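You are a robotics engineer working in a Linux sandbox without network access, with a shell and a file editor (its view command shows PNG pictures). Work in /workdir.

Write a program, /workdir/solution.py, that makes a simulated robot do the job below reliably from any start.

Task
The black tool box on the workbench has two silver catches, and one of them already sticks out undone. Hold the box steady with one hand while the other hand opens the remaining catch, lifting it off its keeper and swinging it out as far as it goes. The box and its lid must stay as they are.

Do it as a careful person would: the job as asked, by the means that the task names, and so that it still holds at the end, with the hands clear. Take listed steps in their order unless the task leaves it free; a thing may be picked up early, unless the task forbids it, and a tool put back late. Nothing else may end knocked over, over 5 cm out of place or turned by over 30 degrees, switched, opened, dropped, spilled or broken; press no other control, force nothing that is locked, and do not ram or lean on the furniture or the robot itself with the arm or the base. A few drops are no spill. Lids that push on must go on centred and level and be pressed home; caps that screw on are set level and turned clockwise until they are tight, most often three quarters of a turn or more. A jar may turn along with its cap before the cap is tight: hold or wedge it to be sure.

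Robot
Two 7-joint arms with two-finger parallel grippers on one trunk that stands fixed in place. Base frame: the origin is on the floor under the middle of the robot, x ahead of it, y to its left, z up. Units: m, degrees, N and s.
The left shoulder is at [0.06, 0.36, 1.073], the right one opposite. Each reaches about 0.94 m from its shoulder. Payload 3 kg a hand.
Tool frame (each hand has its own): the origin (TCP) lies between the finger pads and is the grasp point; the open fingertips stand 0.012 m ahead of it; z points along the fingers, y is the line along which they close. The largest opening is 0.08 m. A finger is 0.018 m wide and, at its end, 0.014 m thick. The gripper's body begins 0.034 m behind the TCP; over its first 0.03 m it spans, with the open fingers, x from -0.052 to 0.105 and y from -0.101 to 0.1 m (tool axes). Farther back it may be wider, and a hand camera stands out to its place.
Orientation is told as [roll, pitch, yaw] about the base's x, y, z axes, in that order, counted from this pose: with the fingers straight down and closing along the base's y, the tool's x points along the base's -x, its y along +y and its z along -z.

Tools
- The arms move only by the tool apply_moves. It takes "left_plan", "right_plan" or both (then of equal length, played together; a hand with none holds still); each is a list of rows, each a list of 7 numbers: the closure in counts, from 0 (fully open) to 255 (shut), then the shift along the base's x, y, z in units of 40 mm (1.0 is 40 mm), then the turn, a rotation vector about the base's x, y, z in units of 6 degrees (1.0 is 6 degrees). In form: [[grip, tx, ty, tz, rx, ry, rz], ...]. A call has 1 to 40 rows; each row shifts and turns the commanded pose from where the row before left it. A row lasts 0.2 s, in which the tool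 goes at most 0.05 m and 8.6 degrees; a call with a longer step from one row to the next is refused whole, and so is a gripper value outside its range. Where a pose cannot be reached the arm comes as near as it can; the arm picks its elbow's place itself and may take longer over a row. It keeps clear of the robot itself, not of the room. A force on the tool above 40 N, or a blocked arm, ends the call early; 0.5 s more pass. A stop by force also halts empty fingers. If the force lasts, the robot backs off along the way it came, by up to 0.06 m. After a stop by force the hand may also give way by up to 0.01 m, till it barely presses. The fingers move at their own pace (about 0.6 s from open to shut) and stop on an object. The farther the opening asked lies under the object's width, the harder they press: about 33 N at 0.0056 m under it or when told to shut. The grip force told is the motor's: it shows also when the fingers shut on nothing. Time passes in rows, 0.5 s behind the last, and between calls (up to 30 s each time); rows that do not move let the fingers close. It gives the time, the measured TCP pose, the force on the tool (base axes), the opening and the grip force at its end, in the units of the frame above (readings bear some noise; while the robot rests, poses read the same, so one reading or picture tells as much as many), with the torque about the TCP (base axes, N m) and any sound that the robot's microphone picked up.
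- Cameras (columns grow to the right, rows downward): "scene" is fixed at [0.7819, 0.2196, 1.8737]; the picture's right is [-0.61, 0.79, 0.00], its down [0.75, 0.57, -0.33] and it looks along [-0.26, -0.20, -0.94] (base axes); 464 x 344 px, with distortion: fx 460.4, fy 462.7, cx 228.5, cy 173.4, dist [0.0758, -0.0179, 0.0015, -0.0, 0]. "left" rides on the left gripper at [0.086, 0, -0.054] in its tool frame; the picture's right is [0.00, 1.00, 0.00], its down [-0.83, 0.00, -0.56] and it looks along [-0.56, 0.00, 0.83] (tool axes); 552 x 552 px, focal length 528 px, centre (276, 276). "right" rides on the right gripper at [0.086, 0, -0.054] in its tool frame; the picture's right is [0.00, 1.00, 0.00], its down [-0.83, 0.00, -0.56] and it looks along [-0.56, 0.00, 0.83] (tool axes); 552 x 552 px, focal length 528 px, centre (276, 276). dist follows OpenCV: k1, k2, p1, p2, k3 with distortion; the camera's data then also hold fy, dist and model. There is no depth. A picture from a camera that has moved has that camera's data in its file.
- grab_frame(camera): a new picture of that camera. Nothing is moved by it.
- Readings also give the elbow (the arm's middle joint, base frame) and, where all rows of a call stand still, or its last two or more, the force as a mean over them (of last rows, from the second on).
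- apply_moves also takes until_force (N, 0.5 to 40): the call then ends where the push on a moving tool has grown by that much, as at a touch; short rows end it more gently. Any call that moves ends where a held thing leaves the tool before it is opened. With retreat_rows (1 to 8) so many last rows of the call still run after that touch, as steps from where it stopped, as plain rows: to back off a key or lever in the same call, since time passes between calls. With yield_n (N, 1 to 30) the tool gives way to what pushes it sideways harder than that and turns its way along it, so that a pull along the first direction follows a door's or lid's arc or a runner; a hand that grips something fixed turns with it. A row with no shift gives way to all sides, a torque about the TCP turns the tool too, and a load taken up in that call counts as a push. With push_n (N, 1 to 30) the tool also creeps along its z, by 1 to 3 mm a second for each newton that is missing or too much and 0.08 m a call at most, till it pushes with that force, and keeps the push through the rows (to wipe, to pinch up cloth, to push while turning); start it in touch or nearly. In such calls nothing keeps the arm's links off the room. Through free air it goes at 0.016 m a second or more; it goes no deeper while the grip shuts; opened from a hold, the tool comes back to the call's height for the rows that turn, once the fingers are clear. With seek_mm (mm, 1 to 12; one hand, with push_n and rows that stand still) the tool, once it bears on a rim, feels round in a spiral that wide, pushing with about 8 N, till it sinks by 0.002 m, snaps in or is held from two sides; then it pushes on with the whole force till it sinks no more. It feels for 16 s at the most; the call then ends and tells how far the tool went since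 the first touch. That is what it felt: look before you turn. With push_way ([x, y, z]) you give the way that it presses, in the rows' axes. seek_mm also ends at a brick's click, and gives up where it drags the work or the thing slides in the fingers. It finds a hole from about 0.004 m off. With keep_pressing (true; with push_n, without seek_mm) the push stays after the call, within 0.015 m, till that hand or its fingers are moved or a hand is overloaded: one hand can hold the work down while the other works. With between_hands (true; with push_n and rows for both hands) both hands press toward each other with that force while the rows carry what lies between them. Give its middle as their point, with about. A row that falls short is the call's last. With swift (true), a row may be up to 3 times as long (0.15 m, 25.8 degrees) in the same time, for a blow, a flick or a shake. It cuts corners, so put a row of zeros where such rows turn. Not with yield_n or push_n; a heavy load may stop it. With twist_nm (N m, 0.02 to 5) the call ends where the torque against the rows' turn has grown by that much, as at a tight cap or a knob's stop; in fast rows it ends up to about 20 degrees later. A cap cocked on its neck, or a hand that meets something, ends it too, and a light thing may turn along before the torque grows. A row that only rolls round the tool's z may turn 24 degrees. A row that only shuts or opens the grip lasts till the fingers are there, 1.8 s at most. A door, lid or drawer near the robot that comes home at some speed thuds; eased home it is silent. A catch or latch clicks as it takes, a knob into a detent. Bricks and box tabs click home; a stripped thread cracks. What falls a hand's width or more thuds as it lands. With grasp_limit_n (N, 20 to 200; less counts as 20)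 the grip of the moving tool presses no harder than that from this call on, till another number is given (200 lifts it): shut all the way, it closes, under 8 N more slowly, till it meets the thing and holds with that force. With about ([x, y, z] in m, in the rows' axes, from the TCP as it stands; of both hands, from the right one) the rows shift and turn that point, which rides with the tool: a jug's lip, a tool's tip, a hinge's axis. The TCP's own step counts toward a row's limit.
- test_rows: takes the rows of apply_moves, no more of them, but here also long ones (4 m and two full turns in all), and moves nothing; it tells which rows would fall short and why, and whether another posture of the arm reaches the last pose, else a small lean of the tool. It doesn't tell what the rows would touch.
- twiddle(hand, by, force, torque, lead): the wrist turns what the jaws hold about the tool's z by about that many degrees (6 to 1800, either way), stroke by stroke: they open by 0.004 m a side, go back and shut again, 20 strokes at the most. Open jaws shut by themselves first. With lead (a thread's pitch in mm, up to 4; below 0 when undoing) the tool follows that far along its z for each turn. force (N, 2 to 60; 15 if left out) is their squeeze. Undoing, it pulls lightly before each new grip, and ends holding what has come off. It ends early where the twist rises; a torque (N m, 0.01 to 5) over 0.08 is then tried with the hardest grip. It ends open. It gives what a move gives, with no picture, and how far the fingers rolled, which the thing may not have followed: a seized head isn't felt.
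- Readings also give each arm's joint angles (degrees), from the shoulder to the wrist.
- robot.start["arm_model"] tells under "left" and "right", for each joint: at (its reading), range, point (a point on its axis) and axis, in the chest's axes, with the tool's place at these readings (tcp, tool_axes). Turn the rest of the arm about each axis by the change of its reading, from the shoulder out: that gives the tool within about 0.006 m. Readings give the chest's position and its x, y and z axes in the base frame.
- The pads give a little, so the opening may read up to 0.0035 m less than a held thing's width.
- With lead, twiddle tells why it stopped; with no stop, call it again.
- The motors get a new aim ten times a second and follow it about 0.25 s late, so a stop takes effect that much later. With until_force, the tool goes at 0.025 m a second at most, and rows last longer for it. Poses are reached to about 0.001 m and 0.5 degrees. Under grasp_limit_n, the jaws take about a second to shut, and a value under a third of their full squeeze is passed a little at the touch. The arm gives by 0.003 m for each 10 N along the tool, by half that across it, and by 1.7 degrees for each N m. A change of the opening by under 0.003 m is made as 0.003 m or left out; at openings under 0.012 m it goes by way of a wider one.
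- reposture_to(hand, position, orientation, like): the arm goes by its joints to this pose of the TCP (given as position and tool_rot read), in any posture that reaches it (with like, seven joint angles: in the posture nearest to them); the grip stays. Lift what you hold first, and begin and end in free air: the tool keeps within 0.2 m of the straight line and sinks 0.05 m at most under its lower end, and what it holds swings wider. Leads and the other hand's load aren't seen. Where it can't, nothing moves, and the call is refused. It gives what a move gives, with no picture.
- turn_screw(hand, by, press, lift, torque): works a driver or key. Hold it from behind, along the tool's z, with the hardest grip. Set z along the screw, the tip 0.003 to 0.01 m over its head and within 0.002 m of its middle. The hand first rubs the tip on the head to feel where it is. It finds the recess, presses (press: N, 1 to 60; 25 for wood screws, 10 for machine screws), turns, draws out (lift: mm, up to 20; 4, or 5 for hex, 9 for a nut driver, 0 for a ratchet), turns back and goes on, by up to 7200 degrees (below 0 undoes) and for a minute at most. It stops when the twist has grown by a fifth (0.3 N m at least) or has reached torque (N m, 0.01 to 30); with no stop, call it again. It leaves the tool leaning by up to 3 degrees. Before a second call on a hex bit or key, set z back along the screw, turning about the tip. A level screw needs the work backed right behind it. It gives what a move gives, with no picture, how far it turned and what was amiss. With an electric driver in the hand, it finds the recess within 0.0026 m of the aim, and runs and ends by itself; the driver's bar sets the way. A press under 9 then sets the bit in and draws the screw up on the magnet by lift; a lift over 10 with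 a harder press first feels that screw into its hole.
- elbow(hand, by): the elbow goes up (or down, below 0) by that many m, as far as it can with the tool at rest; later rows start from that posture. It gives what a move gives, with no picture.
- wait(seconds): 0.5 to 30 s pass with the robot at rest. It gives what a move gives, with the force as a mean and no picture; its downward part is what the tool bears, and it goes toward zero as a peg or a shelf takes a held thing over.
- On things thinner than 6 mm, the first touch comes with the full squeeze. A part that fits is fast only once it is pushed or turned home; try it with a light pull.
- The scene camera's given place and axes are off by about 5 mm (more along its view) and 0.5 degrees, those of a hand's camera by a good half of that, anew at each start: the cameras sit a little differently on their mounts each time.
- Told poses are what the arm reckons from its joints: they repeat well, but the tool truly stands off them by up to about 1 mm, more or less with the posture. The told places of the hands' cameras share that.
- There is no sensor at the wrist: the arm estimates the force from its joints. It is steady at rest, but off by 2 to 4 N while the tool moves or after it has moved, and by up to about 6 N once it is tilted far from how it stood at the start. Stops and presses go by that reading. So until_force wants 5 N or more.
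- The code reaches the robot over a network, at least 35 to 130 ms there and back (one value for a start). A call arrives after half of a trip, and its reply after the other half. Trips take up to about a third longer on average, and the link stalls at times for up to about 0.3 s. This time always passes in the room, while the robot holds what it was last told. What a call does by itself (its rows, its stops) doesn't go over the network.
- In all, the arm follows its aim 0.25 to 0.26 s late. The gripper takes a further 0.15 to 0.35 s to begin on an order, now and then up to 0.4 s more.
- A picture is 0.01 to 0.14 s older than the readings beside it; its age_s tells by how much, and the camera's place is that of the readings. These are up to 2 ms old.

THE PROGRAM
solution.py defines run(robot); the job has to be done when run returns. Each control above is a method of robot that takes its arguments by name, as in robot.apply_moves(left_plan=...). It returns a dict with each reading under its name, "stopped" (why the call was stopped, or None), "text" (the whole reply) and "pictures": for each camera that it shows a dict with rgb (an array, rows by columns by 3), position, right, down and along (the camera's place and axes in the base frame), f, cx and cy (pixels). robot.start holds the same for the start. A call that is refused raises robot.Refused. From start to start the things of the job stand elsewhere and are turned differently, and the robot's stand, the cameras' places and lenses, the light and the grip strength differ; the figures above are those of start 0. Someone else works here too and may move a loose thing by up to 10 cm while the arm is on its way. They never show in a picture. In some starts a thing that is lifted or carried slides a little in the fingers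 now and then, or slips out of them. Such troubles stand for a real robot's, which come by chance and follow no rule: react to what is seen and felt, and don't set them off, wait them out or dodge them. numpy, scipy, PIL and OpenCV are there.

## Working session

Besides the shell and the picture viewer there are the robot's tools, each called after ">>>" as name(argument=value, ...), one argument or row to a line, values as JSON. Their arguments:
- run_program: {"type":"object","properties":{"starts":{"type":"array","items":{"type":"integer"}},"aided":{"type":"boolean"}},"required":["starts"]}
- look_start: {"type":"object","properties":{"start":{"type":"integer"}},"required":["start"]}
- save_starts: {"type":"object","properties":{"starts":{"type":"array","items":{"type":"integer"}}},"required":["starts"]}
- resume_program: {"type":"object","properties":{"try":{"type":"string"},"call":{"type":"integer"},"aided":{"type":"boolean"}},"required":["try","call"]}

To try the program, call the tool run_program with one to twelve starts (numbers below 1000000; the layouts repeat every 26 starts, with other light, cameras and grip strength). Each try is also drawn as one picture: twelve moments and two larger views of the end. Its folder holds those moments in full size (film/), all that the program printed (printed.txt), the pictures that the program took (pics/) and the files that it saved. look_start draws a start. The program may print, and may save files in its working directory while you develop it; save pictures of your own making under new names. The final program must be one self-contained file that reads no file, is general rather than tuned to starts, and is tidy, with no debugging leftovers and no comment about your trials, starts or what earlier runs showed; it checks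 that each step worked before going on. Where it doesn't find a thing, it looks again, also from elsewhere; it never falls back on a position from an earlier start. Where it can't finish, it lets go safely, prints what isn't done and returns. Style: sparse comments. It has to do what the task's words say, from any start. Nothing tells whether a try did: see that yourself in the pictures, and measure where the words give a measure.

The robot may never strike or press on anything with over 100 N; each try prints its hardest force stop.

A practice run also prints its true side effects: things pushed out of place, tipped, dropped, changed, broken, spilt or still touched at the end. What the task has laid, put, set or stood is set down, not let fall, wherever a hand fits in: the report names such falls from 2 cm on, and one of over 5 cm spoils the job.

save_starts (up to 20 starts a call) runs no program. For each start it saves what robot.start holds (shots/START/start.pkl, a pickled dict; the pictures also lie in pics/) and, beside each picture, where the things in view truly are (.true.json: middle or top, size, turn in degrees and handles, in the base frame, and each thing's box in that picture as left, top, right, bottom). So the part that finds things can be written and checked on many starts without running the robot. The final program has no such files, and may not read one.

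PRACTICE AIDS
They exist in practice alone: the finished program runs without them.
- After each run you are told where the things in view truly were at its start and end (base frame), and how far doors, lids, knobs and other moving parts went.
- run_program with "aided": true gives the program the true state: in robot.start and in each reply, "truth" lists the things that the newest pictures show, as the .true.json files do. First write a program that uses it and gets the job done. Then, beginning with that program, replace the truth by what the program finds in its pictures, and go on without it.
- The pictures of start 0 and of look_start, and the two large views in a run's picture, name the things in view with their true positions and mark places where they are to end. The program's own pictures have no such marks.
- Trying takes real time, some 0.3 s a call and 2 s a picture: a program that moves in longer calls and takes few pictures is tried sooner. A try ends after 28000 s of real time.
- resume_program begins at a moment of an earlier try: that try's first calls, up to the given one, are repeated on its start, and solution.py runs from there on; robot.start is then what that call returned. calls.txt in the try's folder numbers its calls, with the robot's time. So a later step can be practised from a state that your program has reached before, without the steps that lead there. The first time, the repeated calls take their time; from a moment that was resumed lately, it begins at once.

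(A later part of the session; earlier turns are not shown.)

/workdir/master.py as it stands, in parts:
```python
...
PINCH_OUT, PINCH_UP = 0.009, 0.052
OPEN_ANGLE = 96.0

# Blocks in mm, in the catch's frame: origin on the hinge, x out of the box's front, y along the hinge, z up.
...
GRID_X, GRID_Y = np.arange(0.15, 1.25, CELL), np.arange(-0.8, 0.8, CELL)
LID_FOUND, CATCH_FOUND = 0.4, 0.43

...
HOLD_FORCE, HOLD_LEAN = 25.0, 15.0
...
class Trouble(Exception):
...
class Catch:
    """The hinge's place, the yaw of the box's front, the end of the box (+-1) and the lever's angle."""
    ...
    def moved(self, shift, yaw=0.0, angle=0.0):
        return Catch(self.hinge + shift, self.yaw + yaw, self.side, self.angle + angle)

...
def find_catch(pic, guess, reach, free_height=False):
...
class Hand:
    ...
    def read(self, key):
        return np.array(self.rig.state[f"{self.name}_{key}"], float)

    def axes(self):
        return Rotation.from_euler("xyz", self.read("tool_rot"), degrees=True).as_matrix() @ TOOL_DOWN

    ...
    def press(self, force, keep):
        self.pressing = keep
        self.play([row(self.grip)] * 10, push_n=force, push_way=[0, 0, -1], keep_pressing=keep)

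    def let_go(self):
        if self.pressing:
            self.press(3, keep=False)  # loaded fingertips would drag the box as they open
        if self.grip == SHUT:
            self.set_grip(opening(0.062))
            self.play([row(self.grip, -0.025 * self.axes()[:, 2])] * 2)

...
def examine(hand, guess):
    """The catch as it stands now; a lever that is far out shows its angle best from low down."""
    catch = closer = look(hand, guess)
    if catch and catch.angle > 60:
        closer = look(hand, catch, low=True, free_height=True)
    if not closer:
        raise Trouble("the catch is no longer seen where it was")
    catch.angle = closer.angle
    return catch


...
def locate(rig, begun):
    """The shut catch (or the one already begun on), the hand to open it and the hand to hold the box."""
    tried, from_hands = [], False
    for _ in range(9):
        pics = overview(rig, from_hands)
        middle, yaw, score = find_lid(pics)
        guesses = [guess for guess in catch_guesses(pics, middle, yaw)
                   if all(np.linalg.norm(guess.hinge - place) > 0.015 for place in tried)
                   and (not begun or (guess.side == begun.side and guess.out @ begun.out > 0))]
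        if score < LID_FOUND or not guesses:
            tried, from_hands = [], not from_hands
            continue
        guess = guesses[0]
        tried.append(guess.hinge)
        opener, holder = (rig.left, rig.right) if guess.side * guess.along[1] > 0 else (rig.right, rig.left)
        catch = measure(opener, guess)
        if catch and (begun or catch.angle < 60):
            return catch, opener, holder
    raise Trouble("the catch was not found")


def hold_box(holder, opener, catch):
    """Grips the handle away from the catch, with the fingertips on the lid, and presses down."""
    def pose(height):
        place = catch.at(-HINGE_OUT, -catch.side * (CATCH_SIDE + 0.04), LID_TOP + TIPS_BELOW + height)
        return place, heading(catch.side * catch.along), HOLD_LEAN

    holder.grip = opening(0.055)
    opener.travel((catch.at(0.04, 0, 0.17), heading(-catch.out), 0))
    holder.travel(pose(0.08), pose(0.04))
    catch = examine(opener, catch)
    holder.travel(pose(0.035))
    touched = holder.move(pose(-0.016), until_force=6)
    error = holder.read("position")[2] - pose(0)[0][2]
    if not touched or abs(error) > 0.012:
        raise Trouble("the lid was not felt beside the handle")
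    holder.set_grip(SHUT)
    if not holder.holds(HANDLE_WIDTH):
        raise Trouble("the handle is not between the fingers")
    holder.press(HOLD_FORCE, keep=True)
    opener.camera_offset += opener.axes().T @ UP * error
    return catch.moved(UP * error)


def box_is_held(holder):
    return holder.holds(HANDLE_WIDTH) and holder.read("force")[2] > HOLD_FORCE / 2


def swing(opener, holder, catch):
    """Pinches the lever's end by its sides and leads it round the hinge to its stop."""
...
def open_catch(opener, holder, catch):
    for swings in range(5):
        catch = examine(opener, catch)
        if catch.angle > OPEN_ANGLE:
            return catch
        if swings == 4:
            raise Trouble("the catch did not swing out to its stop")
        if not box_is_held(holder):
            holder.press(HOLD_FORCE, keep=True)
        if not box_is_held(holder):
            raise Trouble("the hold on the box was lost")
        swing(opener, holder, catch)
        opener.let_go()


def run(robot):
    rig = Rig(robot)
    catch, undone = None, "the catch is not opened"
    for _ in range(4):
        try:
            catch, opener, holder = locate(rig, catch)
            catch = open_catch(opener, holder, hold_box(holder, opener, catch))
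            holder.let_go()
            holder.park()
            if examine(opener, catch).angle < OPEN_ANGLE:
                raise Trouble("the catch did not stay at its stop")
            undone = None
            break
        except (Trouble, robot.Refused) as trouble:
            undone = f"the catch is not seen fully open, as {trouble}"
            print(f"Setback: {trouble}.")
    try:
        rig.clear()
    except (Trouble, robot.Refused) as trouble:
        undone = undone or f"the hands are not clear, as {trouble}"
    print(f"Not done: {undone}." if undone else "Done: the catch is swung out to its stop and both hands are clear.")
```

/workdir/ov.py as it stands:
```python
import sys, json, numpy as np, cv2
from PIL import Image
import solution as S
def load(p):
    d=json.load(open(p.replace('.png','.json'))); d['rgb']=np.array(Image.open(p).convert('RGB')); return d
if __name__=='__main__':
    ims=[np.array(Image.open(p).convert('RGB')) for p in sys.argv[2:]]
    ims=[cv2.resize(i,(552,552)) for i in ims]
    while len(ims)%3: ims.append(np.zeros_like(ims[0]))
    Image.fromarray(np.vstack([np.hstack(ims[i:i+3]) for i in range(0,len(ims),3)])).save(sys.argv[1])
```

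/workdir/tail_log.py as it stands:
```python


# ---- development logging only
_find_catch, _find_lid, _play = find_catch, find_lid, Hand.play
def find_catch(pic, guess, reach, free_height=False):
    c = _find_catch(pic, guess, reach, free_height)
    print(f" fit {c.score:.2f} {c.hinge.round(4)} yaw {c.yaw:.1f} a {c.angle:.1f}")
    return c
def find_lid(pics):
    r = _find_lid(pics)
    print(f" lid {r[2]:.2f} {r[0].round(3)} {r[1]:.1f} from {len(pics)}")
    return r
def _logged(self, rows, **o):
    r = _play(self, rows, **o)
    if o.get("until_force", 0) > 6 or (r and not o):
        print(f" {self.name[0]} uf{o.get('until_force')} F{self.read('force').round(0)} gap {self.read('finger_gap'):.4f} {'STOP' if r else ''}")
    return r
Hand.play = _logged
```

>>> run_program(
  starts=[131,159,163],
)

```text
start 131: the program ran to its end; ended at 214 s after 133 calls; force stops 0; side effects: none; picture: runs/010_start131/film.png
truly, at the start (base frame, m): tool box middle [0.657, -0.035, 0.921], turned -97.0 degrees; left tool box catch middle [0.552, 0.091, 0.987], turned to 0.0 degrees (shut 0.0, open 100.0); tool box lid middle [0.654, -0.035, 1.027], turned to -0.0 degrees (shut 0.0, open 105.0); right tool box catch middle [0.5, -0.128, 0.945], turned to 100.0 degrees (shut 0.0, open 100.0); tester switch middle [0.893, -0.375, 0.896], slid to 0.0 (shut 0.0, open 0.012); oak offcut middle [0.97, -0.18, 0.88], turned -90.0 degrees; bench hammer middle [0.854, 0.02, 0.873], turned 88.0 degrees
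truly, at the end (base frame, m): tool box middle [0.655, -0.035, 0.922], turned -97.0 degrees; left tool box catch middle [0.527, 0.094, 0.945], turned to 100.0 degrees (shut 0.0, open 100.0); right tool box catch middle [0.498, -0.128, 0.945], turned to 100.0 degrees (shut 0.0, open 100.0)
truly, parts that move: left tool box catch turns from 0 (shut) to 100 (open) degrees: 0 at the start, 0 to 100 on the way, 100 at the end; tool box lid turns from 0 (shut) to 105 (open) degrees: -0 at the start, -0 to -0 on the way, -0 at the end; right tool box catch turns from 0 (shut) to 100 (open) degrees: 100 at the start, 100 to 100 on the way, 100 at the end; tester switch slides from 0 (shut) to 12 (open) mm: 0 at the start, 0 to 0 on the way, 0 at the end; top right small parts cabinet drawer slides from 0 (shut) to 125 (open) mm: 0 at the start, 0 to 0 on the way, 0 at the end; right started nail slides from 0 (shut) to 18 (open) mm: 0 at the start, 0 to 0 on the way, 0 at the end
 lid 0.70 [ 0.657 -0.041  1.04 ] -7.5 from 1
FAULT: scene blind
 lid 0.60 [ 0.657 -0.035  1.04 ] -6.5 from 2
FAULT: lid 7 cm off
 fit 0.22 [ 0.7872 -0.0829  0.9475] yaw -6.3 a 6.1
 fit 0.20 [ 0.7979 -0.0901  0.9606] yaw -7.3 a 10.8
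 fit 0.19 [ 0.7813 -0.0874  0.9621] yaw -7.0 a 28.4
 lid 0.59 [ 0.657 -0.035  1.04 ] -7.5 from 2
 fit 0.64 [0.5608 0.0941 0.9545] yaw 172.9 a -0.4
 fit 0.68 [0.5627 0.0918 0.9545] yaw 172.6 a -0.1
 fit 0.67 [0.5583 0.0952 0.9545] yaw 173.3 a -0.1
FAULT: catch 6 cm off before the hold
 fit 0.24 [0.5999 0.0072 0.9545] yaw 172.7 a 15.7
Setback: the catch is no longer seen where it was.
 lid 0.70 [ 0.657 -0.041  1.04 ] -7.5 from 1
 fit 0.68 [0.5581 0.0902 0.9545] yaw 172.6 a -0.2
 fit 0.68 [0.5579 0.09   0.9545] yaw 172.4 a -0.2
 fit 0.65 [0.5583 0.0901 0.9545] yaw 173.2 a -0.1
 fit 0.64 [0.5581 0.0903 0.9545] yaw 172.8 a -0.4
 fit 0.62 [0.5571 0.0906 0.9562] yaw 172.7 a -0.3
 l uf9 F[ 1. -1.  2.] gap 0.0620 
 l uf35 F[6. 1. 1.] gap 0.0379 
 l uf35 F[ 2. -1.  6.] gap 0.0379 
FAULT: swing cut short
 fit 0.68 [0.5566 0.0902 0.9562] yaw 172.7 a 30.9
 l uf9 F[-0.  0.  1.] gap 0.0619 
 l uf35 F[ 4. -2.  3.] gap 0.0379 
 l uf35 F[0. 1. 8.] gap 0.0379 
FAULT: swing cut short
 fit 0.58 [0.5566 0.0905 0.9562] yaw 172.8 a 53.1
 l uf9 F[ 1. -0.  1.] gap 0.0619 
 l uf35 F[ 3. -1.  2.] gap 0.0379 
FAULT: swing cut short
 fit 0.62 [0.557  0.0905 0.9562] yaw 172.7 a 52.7
 l uf9 F[ 1. -0.  3.] gap 0.0619 
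 l uf35 F[2. 1. 4.] gap 0.0379 
 l uf35 F[-2.  2.  6.] gap 0.0379 
 l uf35 F[-3.  3.  6.] gap 0.0379 
 l uf8 F[-1.  3.  2.] gap 0.0379 STOP
 fit 0.62 [0.5569 0.0904 0.9562] yaw 172.6 a 106.6
 fit 0.65 [0.5562 0.0905 0.9579] yaw 173.0 a 100.7
Setback: FAULT after opening.
 lid 0.72 [ 0.654 -0.041  1.04 ] -7.5 from 1
 fit 0.67 [0.5566 0.0908 0.956 ] yaw 172.5 a 106.7
 fit 0.61 [0.5569 0.0911 0.956 ] yaw 172.5 a 100.2
 fit 0.58 [0.5565 0.0906 0.956 ] yaw 173.2 a 98.9
 fit 0.64 [0.5572 0.0904 0.956 ] yaw 172.5 a 104.2
 fit 0.67 [0.5561 0.0906 0.9577] yaw 172.9 a 100.6
 fit 0.64 [0.5569 0.0905 0.956 ] yaw 172.3 a 104.4
 fit 0.68 [0.5554 0.0906 0.9585] yaw 172.6 a 100.6
 fit 0.62 [0.5567 0.0906 0.956 ] yaw 172.4 a 102.6
 fit 0.67 [0.5557 0.0903 0.958 ] yaw 172.6 a 100.7
Done: the catch is swung out to its stop and both hands are clear.

start 159: the program ran to its end; ended at 227 s after 132 calls; force stops 0; side effects: none; picture: runs/010_start159/film.png
truly, at the start (base frame, m): tool box middle [0.595, 0.002, 0.921], turned 81.0 degrees; left tool box catch middle [0.697, -0.127, 0.987], turned to 0.0 degrees (shut 0.0, open 100.0); tool box lid middle [0.598, 0.002, 1.027], turned to -0.0 degrees (shut 0.0, open 105.0); right tool box catch middle [0.754, 0.091, 0.945], turned to 100.0 degrees (shut 0.0, open 100.0); right started nail middle [0.83, 0.255, 0.956], slid to 0.0 (shut 0.0, open 0.018); bench hammer middle [0.804, 0.02, 0.873], turned 88.0 degrees; tester switch middle [0.843, -0.375, 0.896], slid to 0.0 (shut 0.0, open 0.012)
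truly, at the end (base frame, m): tool box middle [0.599, 0.002, 0.922], turned 82.0 degrees; left tool box catch middle [0.727, -0.129, 0.945], turned to 100.0 degrees (shut 0.0, open 100.0)
truly, parts that move: left tool box catch turns from 0 (shut) to 100 (open) degrees: 0 at the start, 0 to 100 on the way, 100 at the end; tool box lid turns from 0 (shut) to 105 (open) degrees: -0 at the start, -0 to -0 on the way, -0 at the end; right tool box catch turns from 0 (shut) to 100 (open) degrees: 100 at the start, 100 to 100 on the way, 100 at the end; right started nail slides from 0 (shut) to 18 (open) mm: 0 at the start, 0 to 0 on the way, 0 at the end; tester switch slides from 0 (shut) to 12 (open) mm: 0 at the start, 0 to 0 on the way, 0 at the end; top right small parts cabinet drawer slides from 0 (shut) to 125 (open) mm: 0 at the start, 0 to 0 on the way, 0 at the end; second right small parts cabinet drawer slides from 0 (shut) to 125 (open) mm: 0 at the start, 0 to 0 on the way, 0 at the end; left started nail slides from 0 (shut) to 18 (open) mm: 0 at the start, 0 to 0 on the way, 0 at the end
 lid 0.61 [5.94e-01 1.00e-03 1.04e+00] -8.0 from 1
FAULT: scene blind
 lid 0.58 [5.91e-01 1.00e-03 1.04e+00] -6.5 from 2
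FAULT: lid 7 cm off
 fit 0.25 [0.531  0.0089 0.9584] yaw 171.3 a 6.1
 fit 0.21 [ 0.4964 -0.016   0.955 ] yaw 170.9 a 19.7
 fit 0.22 [ 0.4878 -0.0013  0.9557] yaw 171.8 a 20.0
 lid 0.59 [5.91e-01 1.00e-03 1.04e+00] -7.0 from 2
 fit 0.70 [ 0.6876 -0.1282  0.953 ] yaw -8.2 a 0.1
 fit 0.65 [ 0.6881 -0.1252  0.953 ] yaw -8.8 a -0.3
 fit 0.56 [ 0.6891 -0.1298  0.953 ] yaw -8.6 a 0.1
FAULT: catch 6 cm off before the hold
 fit 0.14 [ 0.711  -0.1838  0.953 ] yaw -8.3 a -5.1
Setback: the catch is no longer seen where it was.
 lid 0.61 [5.94e-01 1.00e-03 1.04e+00] -8.0 from 1
 fit 0.71 [ 0.692  -0.1268  0.9531] yaw -8.1 a 0.1
 fit 0.67 [ 0.6914 -0.1268  0.9531] yaw -8.8 a -0.3
 fit 0.56 [ 0.6919 -0.1269  0.9531] yaw -8.6 a -0.8
 fit 0.67 [ 0.692  -0.1267  0.9531] yaw -8.0 a -0.1
 fit 0.72 [ 0.6918 -0.1269  0.9565] yaw -8.2 a 0.1
 r uf9 F[ 2. -2.  0.] gap 0.0619 
 r uf35 F[-2.  4.  5.] gap 0.0379 
 r uf35 F[3. 4. 9.] gap 0.0379 
FAULT: swing cut short
 fit 0.69 [ 0.6988 -0.1254  0.9565] yaw -7.1 a 24.1
 r uf9 F[ 3. -1. -2.] gap 0.0619 
 r uf35 F[-1. -3.  2.] gap 0.0379 
 r uf35 F[ 1. -1.  5.] gap 0.0379 
FAULT: swing cut short
 fit 0.62 [ 0.6987 -0.1254  0.9565] yaw -7.2 a 53.0
 r uf9 F[2. 1. 0.] gap 0.0619 
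 r uf35 F[ 1. -1.  3.] gap 0.0379 
FAULT: swing cut short
 fit 0.61 [ 0.6983 -0.1251  0.9565] yaw -7.6 a 54.2
 r uf9 F[ 1.  0. -2.] gap 0.0619 
 r uf35 F[5. 1. 6.] gap 0.0379 
 r uf35 F[8. 1. 4.] gap 0.0379 
 r uf8 F[ 0. -2.  1.] gap 0.0379 STOP
 fit 0.65 [ 0.697  -0.125   0.9565] yaw -7.7 a 102.0
 fit 0.63 [ 0.6969 -0.1252  0.9565] yaw -8.0 a 102.2
Setback: FAULT after opening.
 lid 0.63 [5.97e-01 1.00e-03 1.04e+00] -7.0 from 1
 fit 0.64 [ 0.6974 -0.1254  0.956 ] yaw -6.9 a 97.9
 fit 0.63 [ 0.6974 -0.1254  0.956 ] yaw -7.9 a 100.3
 fit 0.56 [ 0.6966 -0.1246  0.956 ] yaw -7.4 a 98.7
 fit 0.65 [ 0.6967 -0.1257  0.956 ] yaw -7.6 a 106.4
 fit 0.65 [ 0.6969 -0.1258  0.9573] yaw -7.7 a 101.4
 fit 0.64 [ 0.697  -0.1259  0.9564] yaw -7.9 a 107.2
 fit 0.66 [ 0.6962 -0.1257  0.9569] yaw -8.0 a 102.6
 fit 0.65 [ 0.6971 -0.126   0.9564] yaw -7.1 a 102.6
 fit 0.63 [ 0.6968 -0.1258  0.9574] yaw -7.9 a 101.6
Done: the catch is swung out to its stop and both hands are clear.

start 163: the program ran to its end; ended at 214 s after 133 calls; force stops 0; side effects: none; picture: runs/010_start163/film.png
truly, at the start (base frame, m): tool box middle [0.645, -0.209, 0.921], turned -89.0 degrees; left tool box catch middle [0.523, -0.099, 0.987], turned to 0.0 degrees (shut 0.0, open 100.0); right tool box catch middle [0.503, -0.324, 0.945], turned to 100.0 degrees (shut 0.0, open 100.0); tool box lid middle [0.642, -0.209, 1.027], turned to -0.0 degrees (shut 0.0, open 105.0)
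truly, at the end (base frame, m): tool box middle [0.641, -0.209, 0.922], turned -90.0 degrees; left tool box catch middle [0.497, -0.098, 0.945], turned to 100.0 degrees (shut 0.0, open 100.0); right tool box catch middle [0.498, -0.322, 0.945], turned to 100.0 degrees (shut 0.0, open 100.0); tool box lid middle [0.639, -0.209, 1.027], turned to -0.0 degrees (shut 0.0, open 105.0)
truly, parts that move: left tool box catch turns from 0 (shut) to 100 (open) degrees: 0 at the start, 0 to 100 on the way, 100 at the end; right tool box catch turns from 0 (shut) to 100 (open) degrees: 100 at the start, 100 to 100 on the way, 100 at the end; tool box lid turns from 0 (shut) to 105 (open) degrees: -0 at the start, -0 to -0 on the way, -0 at the end; tester switch slides from 0 (shut) to 12 (open) mm: 0 at the start, 0 to 0 on the way, 0 at the end
 lid 0.72 [ 0.636 -0.218  1.04 ] 1.5 from 1
FAULT: scene blind
 lid 0.57 [ 0.648 -0.209  1.04 ] 0.0 from 2
FAULT: lid 7 cm off
 fit 0.19 [ 0.6178 -0.0806  0.9526] yaw 180.1 a 6.5
 fit 0.17 [ 0.6062 -0.0607  0.9573] yaw 180.0 a 82.1
 fit 0.45 [ 0.5552 -0.0971  0.9553] yaw 181.1 a 22.9
 lid 0.57 [ 0.645 -0.209  1.04 ] 0.0 from 2
 fit 0.58 [ 0.5319 -0.1004  0.9527] yaw 181.6 a -0.1
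 fit 0.60 [ 0.5306 -0.1027  0.9527] yaw 180.6 a -0.1
 fit 0.56 [ 0.5307 -0.0981  0.9527] yaw 180.9 a -0.4
FAULT: catch 6 cm off before the hold
 fit 0.16 [ 0.5598 -0.1401  0.9527] yaw 181.4 a 29.6
Setback: the catch is no longer seen where it was.
 lid 0.72 [ 0.636 -0.218  1.04 ] 1.5 from 1
 fit 0.59 [ 0.5272 -0.1001  0.9527] yaw 181.8 a -0.2
 fit 0.60 [ 0.527  -0.1     0.9527] yaw 180.6 a -0.1
 fit 0.56 [ 0.5274 -0.1005  0.9527] yaw 180.9 a -0.3
 fit 0.54 [ 0.5277 -0.1     0.9527] yaw 181.8 a -0.2
 fit 0.54 [ 0.5279 -0.0995  0.9561] yaw 181.5 a -0.2
 l uf9 F[ 0.  0. -1.] gap 0.0621 
 l uf35 F[ 6. -2. -0.] gap 0.0378 
 l uf35 F[2. 1. 5.] gap 0.0378 
FAULT: swing cut short
 fit 0.60 [ 0.5279 -0.0995  0.9561] yaw 181.4 a 31.1
 l uf9 F[ 1.  0. -2.] gap 0.0618 
 l uf35 F[ 5. -0.  0.] gap 0.0378 
 l uf35 F[2. 1. 2.] gap 0.0378 
FAULT: swing cut short
 fit 0.55 [ 0.5279 -0.0999  0.9561] yaw 180.6 a 52.5
 l uf9 F[ 1. -1.  0.] gap 0.0618 
 l uf35 F[ 3. -2.  2.] gap 0.0378 
FAULT: swing cut short
 fit 0.58 [ 0.5283 -0.0991  0.9561] yaw 180.4 a 53.3
 l uf9 F[-1. -0. -1.] gap 0.0618 
 l uf35 F[ 1. -2.  2.] gap 0.0378 
 l uf35 F[-4.  1.  4.] gap 0.0378 
 l uf35 F[-3. -0.  3.] gap 0.0378 
 l uf8 F[-3.  2. -2.] gap 0.0378 STOP
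 fit 0.57 [ 0.5278 -0.0991  0.9561] yaw 181.0 a 97.9
 fit 0.57 [ 0.5278 -0.0996  0.9565] yaw 180.4 a 100.1
Setback: FAULT after opening.
 lid 0.72 [ 0.636 -0.218  1.04 ] 1.5 from 1
 fit 0.57 [ 0.5278 -0.0992  0.956 ] yaw 180.8 a 97.2
 fit 0.54 [ 0.5283 -0.0995  0.956 ] yaw 181.4 a 103.3
 fit 0.56 [ 0.5281 -0.0994  0.956 ] yaw 180.9 a 100.9
 fit 0.59 [ 0.528  -0.0996  0.956 ] yaw 180.3 a 98.5
 fit 0.58 [ 0.5286 -0.0998  0.9566] yaw 180.5 a 100.7
 fit 0.61 [ 0.5255 -0.0987  0.956 ] yaw 179.6 a 98.4
 fit 0.58 [ 0.5261 -0.099   0.9568] yaw 180.1 a 100.5
 fit 0.57 [ 0.5254 -0.0988  0.956 ] yaw 179.6 a 98.1
 fit 0.58 [ 0.5254 -0.0989  0.9566] yaw 179.8 a 100.0
Done: the catch is swung out to its stop and both hands are clear.
```

```bash
cd /workdir && cat > tail_probe.py <<'EOF'


# ---- probing, development only
_play3 = Hand.play
_first = [2]
def _probe(self, rows, **o):
    def show(tag):
        L, R = self.rig.left, self.rig.right
        print(f" {tag} L{(L.read('position')*1000).round(1)} {L.read('tool_rot')} F{L.read('force').round(0)} g{L.read('finger_gap'):.4f} | R{(R.read('position')*1000).round(1)} F{R.read('force').round(0)} g{R.read('finger_gap'):.4f}")
    if o.get("until_force") == 35 and _first[0] > 0:
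        _first[0] -= 1
        for r in rows:
            s = _play(self, [r], **o); show("row")
        return s
    s = _play(self, rows, **o)
    if o or len(rows) == 1: show(f"{self.name[0]} {list(o)}")
    return s
Hand.play = _probe
EOF
cat master.py tail_log.py tail_probe.py > solution.py && python3 -c "import solution"
```

```text
(no output)
```

>>> run_program(
  starts=[159],
)

```text
start 159: the program ran to its end; ended at 86 s after 55 calls; force stops 0; side effects: none; picture: runs/011_start159/film.png
truly, at the start (base frame, m): tool box middle [0.595, 0.002, 0.921], turned 81.0 degrees; left tool box catch middle [0.697, -0.127, 0.987], turned to 0.0 degrees (shut 0.0, open 100.0); tool box lid middle [0.598, 0.002, 1.027], turned to -0.0 degrees (shut 0.0, open 105.0); right tool box catch middle [0.754, 0.091, 0.945], turned to 100.0 degrees (shut 0.0, open 100.0); right started nail middle [0.83, 0.255, 0.956], slid to 0.0 (shut 0.0, open 0.018); bench hammer middle [0.804, 0.02, 0.873], turned 88.0 degrees; tester switch middle [0.843, -0.375, 0.896], slid to 0.0 (shut 0.0, open 0.012)
truly, at the end (base frame, m): tool box middle [0.599, 0.002, 0.922], turned 81.0 degrees; left tool box catch middle [0.725, -0.131, 0.945], turned to 100.0 degrees (shut 0.0, open 100.0)
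truly, parts that move: left tool box catch turns from 0 (shut) to 100 (open) degrees: 0 at the start, 0 to 100 on the way, 100 at the end; tool box lid turns from 0 (shut) to 105 (open) degrees: -0 at the start, -0 to -0 on the way, -0 at the end; right tool box catch turns from 0 (shut) to 100 (open) degrees: 100 at the start, 100 to 100 on the way, 100 at the end; right started nail slides from 0 (shut) to 18 (open) mm: 0 at the start, 0 to 0 on the way, 0 at the end; tester switch slides from 0 (shut) to 12 (open) mm: 0 at the start, 0 to 0 on the way, 0 at the end; bottom right small parts cabinet drawer slides from 0 (shut) to 125 (open) mm: 0 at the start, 0 to 0 on the way, 0 at the end
] F[ 0. -2. 25.] g0.0219 | R[ 705.4 -128.1 1007.8] F[-6.  0.  1.] g0.0379
 row L[ 606.1   40.  1053.9] [  0.3 -15.2 -98.3] F[ 2. -3. 24.] g0.0219 | R[ 707.5 -127.6 1007.9] F[-7.  2.  4.] g0.0379
 row L[ 606.6   40.1 1053.9] [  0.3 -15.2 -98.2] F[ 3. -3. 23.] g0.0219 | R[ 709.3 -127.3 1007.8] F[-10.   2.   6.] g0.0379
 row L[ 606.6   40.  1053.9] [  0.3 -15.2 -98.2] F[ 2. -4. 26.] g0.0219 | R[ 713.  -127.9 1007. ] F[-4.  4.  6.] g0.0379
 row L[ 606.6   40.  1053.9] [  0.3 -15.2 -98.2] F[ 1. -3. 25.] g0.0219 | R[ 716.1 -128.4 1006. ] F[-2.  4.  5.] g0.0379
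 row L[ 606.6   40.  1053.9] [  0.3 -15.3 -98.2] F[ 1. -4. 26.] g0.0219 | R[ 719.1 -128.6 1005.4] F[-1.  3.  5.] g0.0379
 row L[ 606.6   40.  1053.9] [  0.3 -15.3 -98.2] F[ 2. -4. 26.] g0.0219 | R[ 721.  -128.9 1004.6] F[-0.  3.  8.] g0.0379
 row L[ 606.6   40.  1053.9] [  0.3 -15.3 -98.2] F[ 2. -4. 26.] g0.0219 | R[ 724.2 -129.5 1003.4] F[0. 3. 6.] g0.0379
 row L[ 606.6   40.  1053.9] [  0.3 -15.3 -98.2] F[ 1. -4. 26.] g0.0219 | R[ 726.6 -129.7 1002.1] F[1. 3. 9.] g0.0379
 row L[ 606.6   40.  1053.9] [  0.3 -15.3 -98.2] F[ 2. -4. 26.] g0.0219 | R[ 727.9 -130.1 1001.4] F[1. 4. 8.] g0.0379
 row L[ 606.6   40.  1053.9] [  0.3 -15.3 -98.2] F[ 2. -4. 26.] g0.0219 | R[ 730.4 -130.3 1000. ] F[ 2.  3. 10.] g0.0379
 r ['until_force'] L[ 606.5   40.  1053.9] [  0.3 -15.3 -98.3] F[ 1. -4. 25.] g0.0219 | R[ 742.6 -132.   988.3] F[ 6.  4. 11.] g0.0379
 r ['until_force'] L[ 605.8   39.9 1053.9] [  0.3 -15.3 -98.5] F[-0. -3. 26.] g0.0219 | R[ 749.8 -134.5  970.1] F[10.  1.  8.] g0.0379
 r ['until_force'] L[ 605.2   40.  1053.9] [  0.3 -15.2 -98.7] F[-2. -2. 27.] g0.0219 | R[ 751.1 -135.4  955.4] F[10.  1.  3.] g0.0379
 r ['until_force'] L[ 605.    40.  1053.9] [  0.3 -15.2 -98.8] F[-2. -1. 25.] g0.0219 | R[ 748.2 -134.9  936.6] F[ 2.  2. -0.] g0.0378
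 r [] L[ 605.3   40.  1053.9] [  0.3 -15.2 -98.7] F[-2. -1. 25.] g0.0219 | R[ 749.  -135.1  936.7] F[ 1.  2. -2.] g0.0618
 fit 0.65 [ 0.6962 -0.1275  0.9565] yaw -8.1 a 103.9
 fit 0.64 [ 0.6965 -0.1268  0.9565] yaw -9.0 a 100.7
 l ['push_n', 'push_way', 'keep_pressing'] L[ 605.3   40.  1053.9] [  0.2 -15.1 -98.7] F[ 2. -2.  2.] g0.0217 | R[ 775.3 -138.3 1056.1] F[ 3.  0. -1.] g0.0618
 l [] L[ 605.4   40.2 1054. ] [  0.1 -15.1 -98.6] F[-0.  0.  1.] g0.0618 | R[ 775.3 -138.2 1056.1] F[ 3.  0. -1.] g0.0618
 fit 0.64 [ 0.6964 -0.127   0.9565] yaw -8.8 a 104.3
 fit 0.65 [ 0.6966 -0.127   0.9569] yaw -9.0 a 100.5
Done: the catch is swung out to its stop and both hands are clear.
```

```bash
cd /workdir && cut -c1-200 runs/011_start159/printed.txt | head -30
```

```text
 lid 0.61 [5.94e-01 1.00e-03 1.04e+00] -8.0 from 1
 fit 0.70 [ 0.6885 -0.1284  0.9538] yaw -8.1 a 0.1
 fit 0.63 [ 0.6883 -0.1254  0.9538] yaw -8.7 a -0.3
 fit 0.59 [ 0.6895 -0.1295  0.9538] yaw -8.6 a 0.0
 r [] L[ 603.2   41.  1091.7] [ -0.1 -15.1 -98.3] F[-0. -0. -1.] g0.0550 | R[ 731.8 -132.6 1123.5] F[ 2.  0. -1.] g0.0800
 fit 0.68 [ 0.6915 -0.1271  0.9538] yaw -8.9 a 0.1
 l [] L[ 602.7   40.8 1086. ] [  0.2 -14.7 -98.9] F[ 1. -0.  0.] g0.0550 | R[ 731.5 -132.7 1123.6] F[ 2.  0. -0.] g0.0800
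 l ['until_force'] L[ 603.7   40.  1054. ] [ -0.1 -15.  -98.9] F[-0.  0.  1.] g0.0550 | R[ 731.5 -132.7 1123.5] F[ 2.  0. -0.] g0.0800
 l [] L[ 603.5   39.9 1054.1] [ -0.2 -15.  -98.8] F[-0. -1.  1.] g0.0219 | R[ 731.5 -132.8 1123.6] F[ 2. -0. -0.] g0.0800
 l ['push_n', 'push_way', 'keep_pressing'] L[ 603.5   39.9 1054. ] [  0.1 -15.  -98.8] F[-6.  1. 26.] g0.0219 | R[ 730.8 -132.5 1124.3] F[ 2. -0. -0.] g0.0800
 r [] L[ 603.5   39.9 1054. ] [  0.1 -15.  -98.9] F[-7.  2. 27.] g0.0219 | R[ 731.2 -134.1 1126.4] F[ 2.  0. -1.] g0.0800
 fit 0.67 [ 0.6932 -0.128   0.9565] yaw -8.3 a 0.2
 r ['until_force'] L[ 603.5   39.9 1054. ] [  0.2 -15.1 -98.9] F[-6.  1. 26.] g0.0219 | R[ 702.5 -129.4 1008.9] F[2. 1. 1.] g0.0619
 r [] L[ 603.5   39.8 1054. ] [  0.2 -15.1 -98.9] F[-6.  2. 26.] g0.0219 | R[ 702.2 -128.8 1008. ] F[ 1. -1.  2.] g0.0379
 row L[ 604.2   39.8 1053.9] [  0.2 -15.1 -98.7] F[-2. -3. 23.] g0.0219 | R[ 703.8 -128.5 1008. ] F[-4.  0.  3.] g0.0379
 row L[ 605.1   40.1 1053.8] [  0.3 -15.1 -98.5] F[ 0. -2. 25.] g0.0219 | R[ 705.4 -128.1 1007.8] F[-6.  0.  1.] g0.0379
 row L[ 606.1   40.  1053.9] [  0.3 -15.2 -98.3] F[ 2. -3. 24.] g0.0219 | R[ 707.5 -127.6 1007.9] F[-7.  2.  4.] g0.0379
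 row L[ 606.6   40.1 1053.9] [  0.3 -15.2 -98.2] F[ 3. -3. 23.] g0.0219 | R[ 709.3 -127.3 1007.8] F[-10.   2.   6.] g0.0379
 row L[ 606.6   40.  1053.9] [  0.3 -15.2 -98.2] F[ 2. -4. 26.] g0.0219 | R[ 713.  -127.9 1007. ] F[-4.  4.  6.] g0.0379
 row L[ 606.6   40.  1053.9] [  0.3 -15.2 -98.2] F[ 1. -3. 25.] g0.0219 | R[ 716.1 -128.4 1006. ] F[-2.  4.  5.] g0.0379
 row L[ 606.6   40.  1053.9] [  0.3 -15.3 -98.2] F[ 1. -4. 26.] g0.0219 | R[ 719.1 -128.6 1005.4] F[-1.  3.  5.] g0.0379
 row L[ 606.6   40.  1053.9] [  0.3 -15.3 -98.2] F[ 2. -4. 26.] g0.0219 | R[ 721.  -128.9 1004.6] F[-0.  3.  8.] g0.0379
 row L[ 606.6   40.  1053.9] [  0.3 -15.3 -98.2] F[ 2. -4. 26.] g0.0219 | R[ 724.2 -129.5 1003.4] F[0. 3. 6.] g0.0379
 row L[ 606.6   40.  1053.9] [  0.3 -15.3 -98.2] F[ 1. -4. 26.] g0.0219 | R[ 726.6 -129.7 1002.1] F[1. 3. 9.] g0.0379
 row L[ 606.6   40.  1053.9] [  0.3 -15.3 -98.2] F[ 2. -4. 26.] g0.0219 | R[ 727.9 -130.1 1001.4] F[1. 4. 8.] g0.0379
 row L[ 606.6   40.  1053.9] [  0.3 -15.3 -98.2] F[ 2. -4. 26.] g0.0219 | R[ 730.4 -130.3 1000. ] F[ 2.  3. 10.] g0.0379
 r ['until_force'] L[ 606.5   40.  1053.9] [  0.3 -15.3 -98.3] F[ 1. -4. 25.] g0.0219 | R[ 742.6 -132.   988.3] F[ 6.  4. 11.] g0.0379
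 r ['until_force'] L[ 605.8   39.9 1053.9] [  0.3 -15.3 -98.5] F[-0. -3. 26.] g0.0219 | R[ 749.8 -134.5  970.1] F[10.  1.  8.] g0.0379
 r ['until_force'] L[ 605.2   40.  1053.9] [  0.3 -15.2 -98.7] F[-2. -2. 27.] g0.0219 | R[ 751.1 -135.4  955.4] F[10.  1.  3.] g0.0379
 r ['until_force'] L[ 605.    40.  1053.9] [  0.3 -15.2 -98.8] F[-2. -1. 25.] g0.0219 | R[ 748.2 -134.9  936.6] F[ 2.  2. -0.] g0.0378
```

```bash
cd /workdir && cat > t8.py <<'EOF'
import glob, re, numpy as np, sys
from multiprocessing import Pool
import master as S
from ov import load
def job(d):
    txt=open(d+'/printed.txt').read()
    fits=re.findall(r"fit ([\d.]+) \[(.*?)\] yaw ([-\d.]+) a ([-\d.]+)",txt)
    pics=[p for p in sorted(glob.glob(d+'/pics/*.png')) if 'scene' not in p and '/000_' not in p]
    if len(pics)!=len(fits): return []
    k=[i for i,f in enumerate(fits) if abs(float(f[3]))<2][3]
    f=fits[k]; pic=load(pics[k])
    true=S.Catch(np.array(f[1].split(),float),float(f[2]),-1)
    true=S.find_catch(pic,true,0.015)
    out=[]
    rng=np.random.default_rng(len(d)+k+int(d[-3:]))
    for n in range(40):
        r=rng.uniform(0.015,0.07); a=rng.uniform(0,2*np.pi) if n%2 else rng.choice([0,np.pi])+rng.normal()*0.2
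        g=true.moved(true.axes@np.array([r*np.cos(a),r*np.sin(a),0]),rng.normal()*2)
        c=S.find_catch(pic,g,0.015)
        out.append((d[-3:],true.score,c.score,*((c.hinge-true.hinge)@true.axes*1000)[:2],c.angle))
    return out
if __name__=='__main__':
    with Pool(4) as p: R=[x for r in p.map(job,sorted(glob.glob('runs/009_*'))+['runs/011_start159']) for x in r]
    bad=[r for r in R if np.hypot(r[3],r[4])>2]
    print(len(R),len(bad))
    for r in sorted(bad,key=lambda r:-r[2])[:25]: print(r[0],np.round(r[1:],2))
EOF
nproc; time python3 t8.py
```

```text
2
360 297
143 [  0.69   0.38 -61.9    3.82  50.52]
143 [  0.69   0.38 -61.81   3.68  50.45]
143 [  0.69   0.38 -61.86   3.73  50.48]
143 [  0.69   0.37 -61.75   3.61  50.38]
143 [  0.69   0.37 -61.75   3.32  50.41]
143 [  0.69   0.37 -61.75   3.22  50.41]
143 [  0.69   0.37 -61.67   3.09  50.34]
151 [  0.68   0.37 -62.11  -2.68  50.95]
143 [  0.69   0.37 -47.96   2.59  39.28]
143 [  0.69   0.36 -47.9    2.32  39.22]
143 [  0.69   0.36 -47.93   2.32  39.25]
153 [  0.68   0.36 -62.05  -3.08  49.98]
153 [  0.68   0.36 -61.98  -3.09  49.93]
151 [  0.68   0.36 -47.75  -1.98  38.18]
153 [  0.68   0.36 -62.12   2.24  50.76]
151 [  0.68   0.36 -62.21   2.08  50.96]
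138 [  0.64   0.35 -63.34  -1.75  51.56]
138 [  0.64   0.35 -63.23  -1.53  51.49]
138 [  0.64   0.35 -63.21  -1.45  51.47]
151 [  0.68   0.35 -62.83   1.76  51.48]
151 [  0.68   0.35 -47.74   2.02  38.18]
151 [  0.68   0.35 -47.73   2.04  38.16]
139 [  0.64   0.35 -48.43  -2.06  38.42]
146 [  0.64   0.34 -48.8    2.62  38.72]
146 [  0.64   0.34 -48.6    2.58  38.56]
real	2m5.067s
user	3m48.207s
sys	0m4.193s
```

```bash
cd /workdir && python3 - <<'EOF'
s=open('master.py').read()
s=s.replace("LID_FOUND, CATCH_FOUND = 0.4, 0.43","LID_FOUND, CATCH_FOUND = 0.4, 0.45")
s=s.replace("OPEN_ANGLE = 96.0\n","FAR_OUT, OPEN_ANGLE = 60.0, 96.0  # degrees of the lever; its stop is at 100\n")
s=s.replace("catch.angle > 60:","catch.angle > FAR_OUT:").replace("catch.angle < 60)","catch.angle < FAR_OUT)")
s=s.replace('''    for swings in range(5):
        catch = examine(opener, catch)
        if catch.angle > OPEN_ANGLE:
            return catch
        if swings == 4:
            raise Trouble("the catch did not swing out to its stop")
        if not box_is_held(holder):
            holder.press(HOLD_FORCE, keep=True)
        if not box_is_held(holder):
            raise Trouble("the hold on the box was lost")
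        swing(opener, holder, catch)
        opener.let_go()
''','''    catch = examine(opener, catch)
    for _ in range(4):
        if catch.angle > OPEN_ANGLE:
            break
        if not box_is_held(holder):
            holder.press(HOLD_FORCE, keep=True)
        if not box_is_held(holder):
            raise Trouble("the hold on the box was lost")
        swing(opener, holder, catch)
        opener.let_go()
        catch = examine(opener, catch)
    return catch
''')
s=s.replace('raise Trouble("the catch did not stay at its stop")','raise Trouble("the lever stands short of its stop")')
open('master.py','w').write(s)
EOF
cp master.py solution.py && python3 -m pyflakes solution.py 2>/dev/null; python3 -c "import solution" && awk 'length>120' solution.py; sed -n '278,600p' solution.py
```

```text
def opening(gap):
    return round(SHUT * (1 - gap / 0.08))


def attitude(yaw, lean):
    """Fingers down, with the wrist leaning towards the side of the hand's camera."""
    return Rotation.from_euler("yz", [-lean, yaw], degrees=True).as_matrix() @ TOOL_DOWN


def row(grip, shift=(0, 0, 0), rotation=np.eye(3)):
    spin = Rotation.from_matrix(rotation).as_rotvec(degrees=True)
    return [int(grip), *(float(x) / 0.04 for x in shift), *(float(x) / 6 for x in spin)]


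class Rig:
    def __init__(self, robot):
        self.robot, self.state = robot, robot.start
        self.left, self.right = Hand(self, "left", 1), Hand(self, "right", -1)

    def picture(self, camera):
        return dict(self.robot.grab_frame(camera=camera)["pictures"][camera])

    def clear(self):
        """Lets go and parks; a hand that holds the box down does so last."""
        hands = sorted((self.left, self.right), key=lambda h: h.pressing)
        for hand in hands:
            hand.let_go()
        for hand in hands:
            hand.park()


class Hand:
    def __init__(self, rig, name, sign):
        self.rig, self.name, self.sign = rig, name, sign
        self.grip, self.pressing, self.camera_offset = 0, False, np.zeros(3)

    def read(self, key):
        return np.array(self.rig.state[f"{self.name}_{key}"], float)

    def axes(self):
        return Rotation.from_euler("xyz", self.read("tool_rot"), degrees=True).as_matrix() @ TOOL_DOWN

    def holds(self, width):
        return abs(self.read("finger_gap") - width) < 0.004

    def picture(self):
        pic = self.rig.picture(self.name)
        pic["position"] = np.asarray(pic["position"]) + self.axes() @ self.camera_offset
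        return pic

    def wound(self, yaw):
        """The same yaw within the wrist's range, which is centred on the camera pointing outward."""
        centre = -90 * self.sign
        return (yaw - centre + 180) % 360 - 180 + centre

    def rows(self, stops):
        """Rows from the present pose through stops of (position, yaw, lean)."""
        _, pitch, yaw = self.read("tool_rot")
        place, axes, angles, rows = self.read("position"), self.axes(), np.array([self.wound(yaw), -pitch]), []
        for goal, yaw, lean in stops:
            shift, change = goal - place, np.array([self.wound(yaw), lean]) - angles
            n = int(max(np.linalg.norm(shift) / 0.04, np.linalg.norm(change) / 7.0)) + 1
            for k in range(1, n + 1):
                after = attitude(*(angles + change * k / n))
                rows.append(row(self.grip, shift / n, after @ axes.T))
                axes = after
            place, angles = goal, angles + change
        return rows

    def play(self, rows, **options):
        """Returns why the rows stopped early, or None."""
        for first in range(0, len(rows), 40):
            self.rig.state = self.rig.robot.apply_moves(**{f"{self.name}_plan": rows[first:first + 40]}, **options)
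            if self.rig.state["stopped"]:
                return self.rig.state["stopped"]
        return None

    def move(self, *stops, **options):
        return self.play(self.rows(stops), **options)

    def travel(self, *stops):
        stopped = self.move(*stops)
        if stopped:
            raise Trouble(f"the {self.name} hand was {stopped}")

    def reaches(self, *stops):
        reply = self.rig.robot.test_rows(**{f"{self.name}_plan": self.rows(stops)[:40]})
        return "every row is in reach" in reply["text"]

    def set_grip(self, grip):
        self.grip = grip
        self.play([row(grip)])

    def press(self, force, keep):
        self.pressing = keep
        self.play([row(self.grip)] * 10, push_n=force, push_way=[0, 0, -1], keep_pressing=keep)

    def let_go(self):
        if self.pressing:
            self.press(3, keep=False)  # loaded fingertips would drag the box as they open
        if self.grip == SHUT:
            self.set_grip(opening(0.062))
            self.play([row(self.grip, -0.025 * self.axes()[:, 2])] * 2)

    def park(self):
        x, y, z = self.read("position")
        self.travel((np.array([x, y, max(z, LID_HEIGHT + 0.08)]), self.read("tool_rot")[2], 0),
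                    (np.array([0.42, 0.42 * self.sign, LID_HEIGHT + 0.21]), 0, 0))


# ---------------------------------------------------------------- the job

def overview(rig, from_hands):
    rig.clear()
    if not from_hands:
        return [rig.picture("scene")]
    pics = []
    for hand in (rig.left, rig.right):
        hand.travel((np.array([0.45, 0.17 * hand.sign, LID_HEIGHT + 0.38]), 0, 0))
        pics.append(hand.picture())
        hand.park()
    return pics


def look(hand, guess, swivel=0.0, low=False, reach=0.015, free_height=False):
    out, up, lean = (0.08, 0.1, 5) if low else (0.04, 0.17, 0)
    hand.travel((guess.hinge + turn(UP, swivel) @ guess.out * out + UP * up, heading(-guess.out) + swivel, lean))
    catch = find_catch(hand.picture(), guess, reach, free_height)
    return catch if catch.score > CATCH_FOUND else None


def examine(hand, guess):
    """The catch as it stands now; a lever that is far out shows its angle best from low down."""
    catch = closer = look(hand, guess)
    if catch and catch.angle > FAR_OUT:
        closer = look(hand, catch, low=True, free_height=True)
    if not closer:
        raise Trouble("the catch is no longer seen where it was")
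    catch.angle = closer.angle
    return catch


def measure(hand, guess):
    """Views the catch from three sides, which also tells how the camera sits off its told place."""
    fits = []
    for swivel in (0, -35, 35):
        catch = (look(hand, fits[0][0], swivel) if fits
                 else look(hand, guess, swivel, reach=0.036, free_height=True))
        if catch:
            fits.append((catch, hand.axes()))
    if len(fits) < 2:
        return None
    system = np.vstack([np.hstack([np.eye(2), -axes[:2, :2]]) for _, axes in fits])
    seen = np.hstack([catch.hinge[:2] for catch, _ in fits])
    solved = np.linalg.lstsq(system, seen, rcond=None)[0]
    if abs(system @ solved - seen).max() > 0.0015 or np.linalg.norm(solved[2:]) > 0.015:
        raise Trouble("the views of the catch do not agree")
    hand.camera_offset[:2] += solved[2:]
    yaw, angle = np.mean([(catch.yaw, catch.angle) for catch, _ in fits], 0)
    return Catch(np.append(solved[:2], fits[0][0].hinge[2]), yaw, guess.side, angle)


def locate(rig, begun):
    """The shut catch (or the one already begun on), the hand to open it and the hand to hold the box."""
    tried, from_hands = [], False
    for _ in range(9):
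        pics = overview(rig, from_hands)
        middle, yaw, score = find_lid(pics)
        guesses = [guess for guess in catch_guesses(pics, middle, yaw)
                   if all(np.linalg.norm(guess.hinge - place) > 0.015 for place in tried)
                   and (not begun or (guess.side == begun.side and guess.out @ begun.out > 0))]
        if score < LID_FOUND or not guesses:
            tried, from_hands = [], not from_hands
            continue
        guess = guesses[0]
        tried.append(guess.hinge)
        opener, holder = (rig.left, rig.right) if guess.side * guess.along[1] > 0 else (rig.right, rig.left)
        catch = measure(opener, guess)
        if catch and (begun or catch.angle < FAR_OUT):
            return catch, opener, holder
    raise Trouble("the catch was not found")


def hold_box(holder, opener, catch):
    """Grips the handle away from the catch, with the fingertips on the lid, and presses down."""
    def pose(height):
        place = catch.at(-HINGE_OUT, -catch.side * (CATCH_SIDE + 0.04), LID_TOP + TIPS_BELOW + height)
        return place, heading(catch.side * catch.along), HOLD_LEAN

    holder.grip = opening(0.055)
    opener.travel((catch.at(0.04, 0, 0.17), heading(-catch.out), 0))
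    holder.travel(pose(0.08), pose(0.04))
    catch = examine(opener, catch)
    holder.travel(pose(0.035))
    touched = holder.move(pose(-0.016), until_force=6)
    error = holder.read("position")[2] - pose(0)[0][2]
    if not touched or abs(error) > 0.012:
        raise Trouble("the lid was not felt beside the handle")
    holder.set_grip(SHUT)
    if not holder.holds(HANDLE_WIDTH):
        raise Trouble("the handle is not between the fingers")
    holder.press(HOLD_FORCE, keep=True)
    opener.camera_offset += opener.axes().T @ UP * error
    return catch.moved(UP * error)


def box_is_held(holder):
    return holder.holds(HANDLE_WIDTH) and holder.read("force")[2] > HOLD_FORCE / 2


def swing(opener, holder, catch):
    """Pinches the lever's end by its sides and leads it round the hinge to its stop."""
    def pinch(angle):
        return catch.at(PINCH_OUT, 0, PINCH_UP, angle)

    def arc(start, end, give=np.zeros(3), roll=0.0):
        n = int((end - start) / 3) + 1
        shifts = np.diff([pinch(angle) for angle in np.linspace(start, end, n + 1)], axis=0)
        return [row(SHUT, shift + give / n, turn(catch.along, roll / n)) for shift in shifts]

    def hand_angle():
        x, _, z = (opener.read("position") - catch.hinge) @ catch.axes
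        return np.degrees(np.arctan2(x, z) - np.arctan2(PINCH_OUT, PINCH_UP))

    angle, yaw = max(catch.angle, 0.0), heading(-catch.out)
    lean = next((lean for lean in (10, 6, 2) if opener.reaches((pinch(90), yaw, lean + 5))), 0)
    back = -attitude(yaw, lean)[:, 2]
    opener.grip = opening(0.062)
    opener.travel((pinch(angle) + 0.06 * back, yaw, lean), (pinch(angle) + 0.03 * back, yaw, lean))
    if opener.move((pinch(angle), yaw, lean), until_force=9):
        if np.linalg.norm(opener.read("position") - pinch(angle)) > 0.004:
            opener.move((pinch(angle) + 0.06 * back, yaw, lean))
            return
    opener.set_grip(SHUT)

    for goal in [goal for goal in (15, 35, 55, 75, 90) if goal > angle + 1]:
        if not (opener.holds(LEVER_WIDTH) and box_is_held(holder)):
            return
        # Give way to what pushes along the lever or the hinge.
        ways = np.array([turn(catch.along, angle) @ UP, catch.along])
        load = ways @ opener.read("force")
        give = 0.00025 * (load - np.clip(load, -3, 3)) @ ways
        if opener.play(arc(angle, goal, give, roll=5 * (goal == 15)), until_force=35):
            return
        angle = goal
    for _ in range(3):
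        angle = hand_angle()
        if not opener.holds(LEVER_WIDTH) or angle > OPEN_ANGLE + 1:
            return
        opener.play(arc(angle, 114), until_force=8)


def open_catch(opener, holder, catch):
    catch = examine(opener, catch)
    for _ in range(4):
        if catch.angle > OPEN_ANGLE:
            break
        if not box_is_held(holder):
            holder.press(HOLD_FORCE, keep=True)
        if not box_is_held(holder):
            raise Trouble("the hold on the box was lost")
        swing(opener, holder, catch)
        opener.let_go()
        catch = examine(opener, catch)
    return catch


def run(robot):
    rig = Rig(robot)
    catch, undone = None, "the catch is not opened"
    for _ in range(4):
        try:
            catch, opener, holder = locate(rig, catch)
            catch = open_catch(opener, holder, hold_box(holder, opener, catch))
            holder.let_go()
            holder.park()
            if examine(opener, catch).angle < OPEN_ANGLE:
                raise Trouble("the lever stands short of its stop")
            undone = None
            break
        except (Trouble, robot.Refused) as trouble:
            undone = f"the catch is not seen fully open, as {trouble}"
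            print(f"Setback: {trouble}.")
    try:
        rig.clear()
    except (Trouble, robot.Refused) as trouble:
        undone = undone or f"the hands are not clear, as {trouble}"
    print(f"Not done: {undone}." if undone else "Done: the catch is swung out to its stop and both hands are clear.")
```

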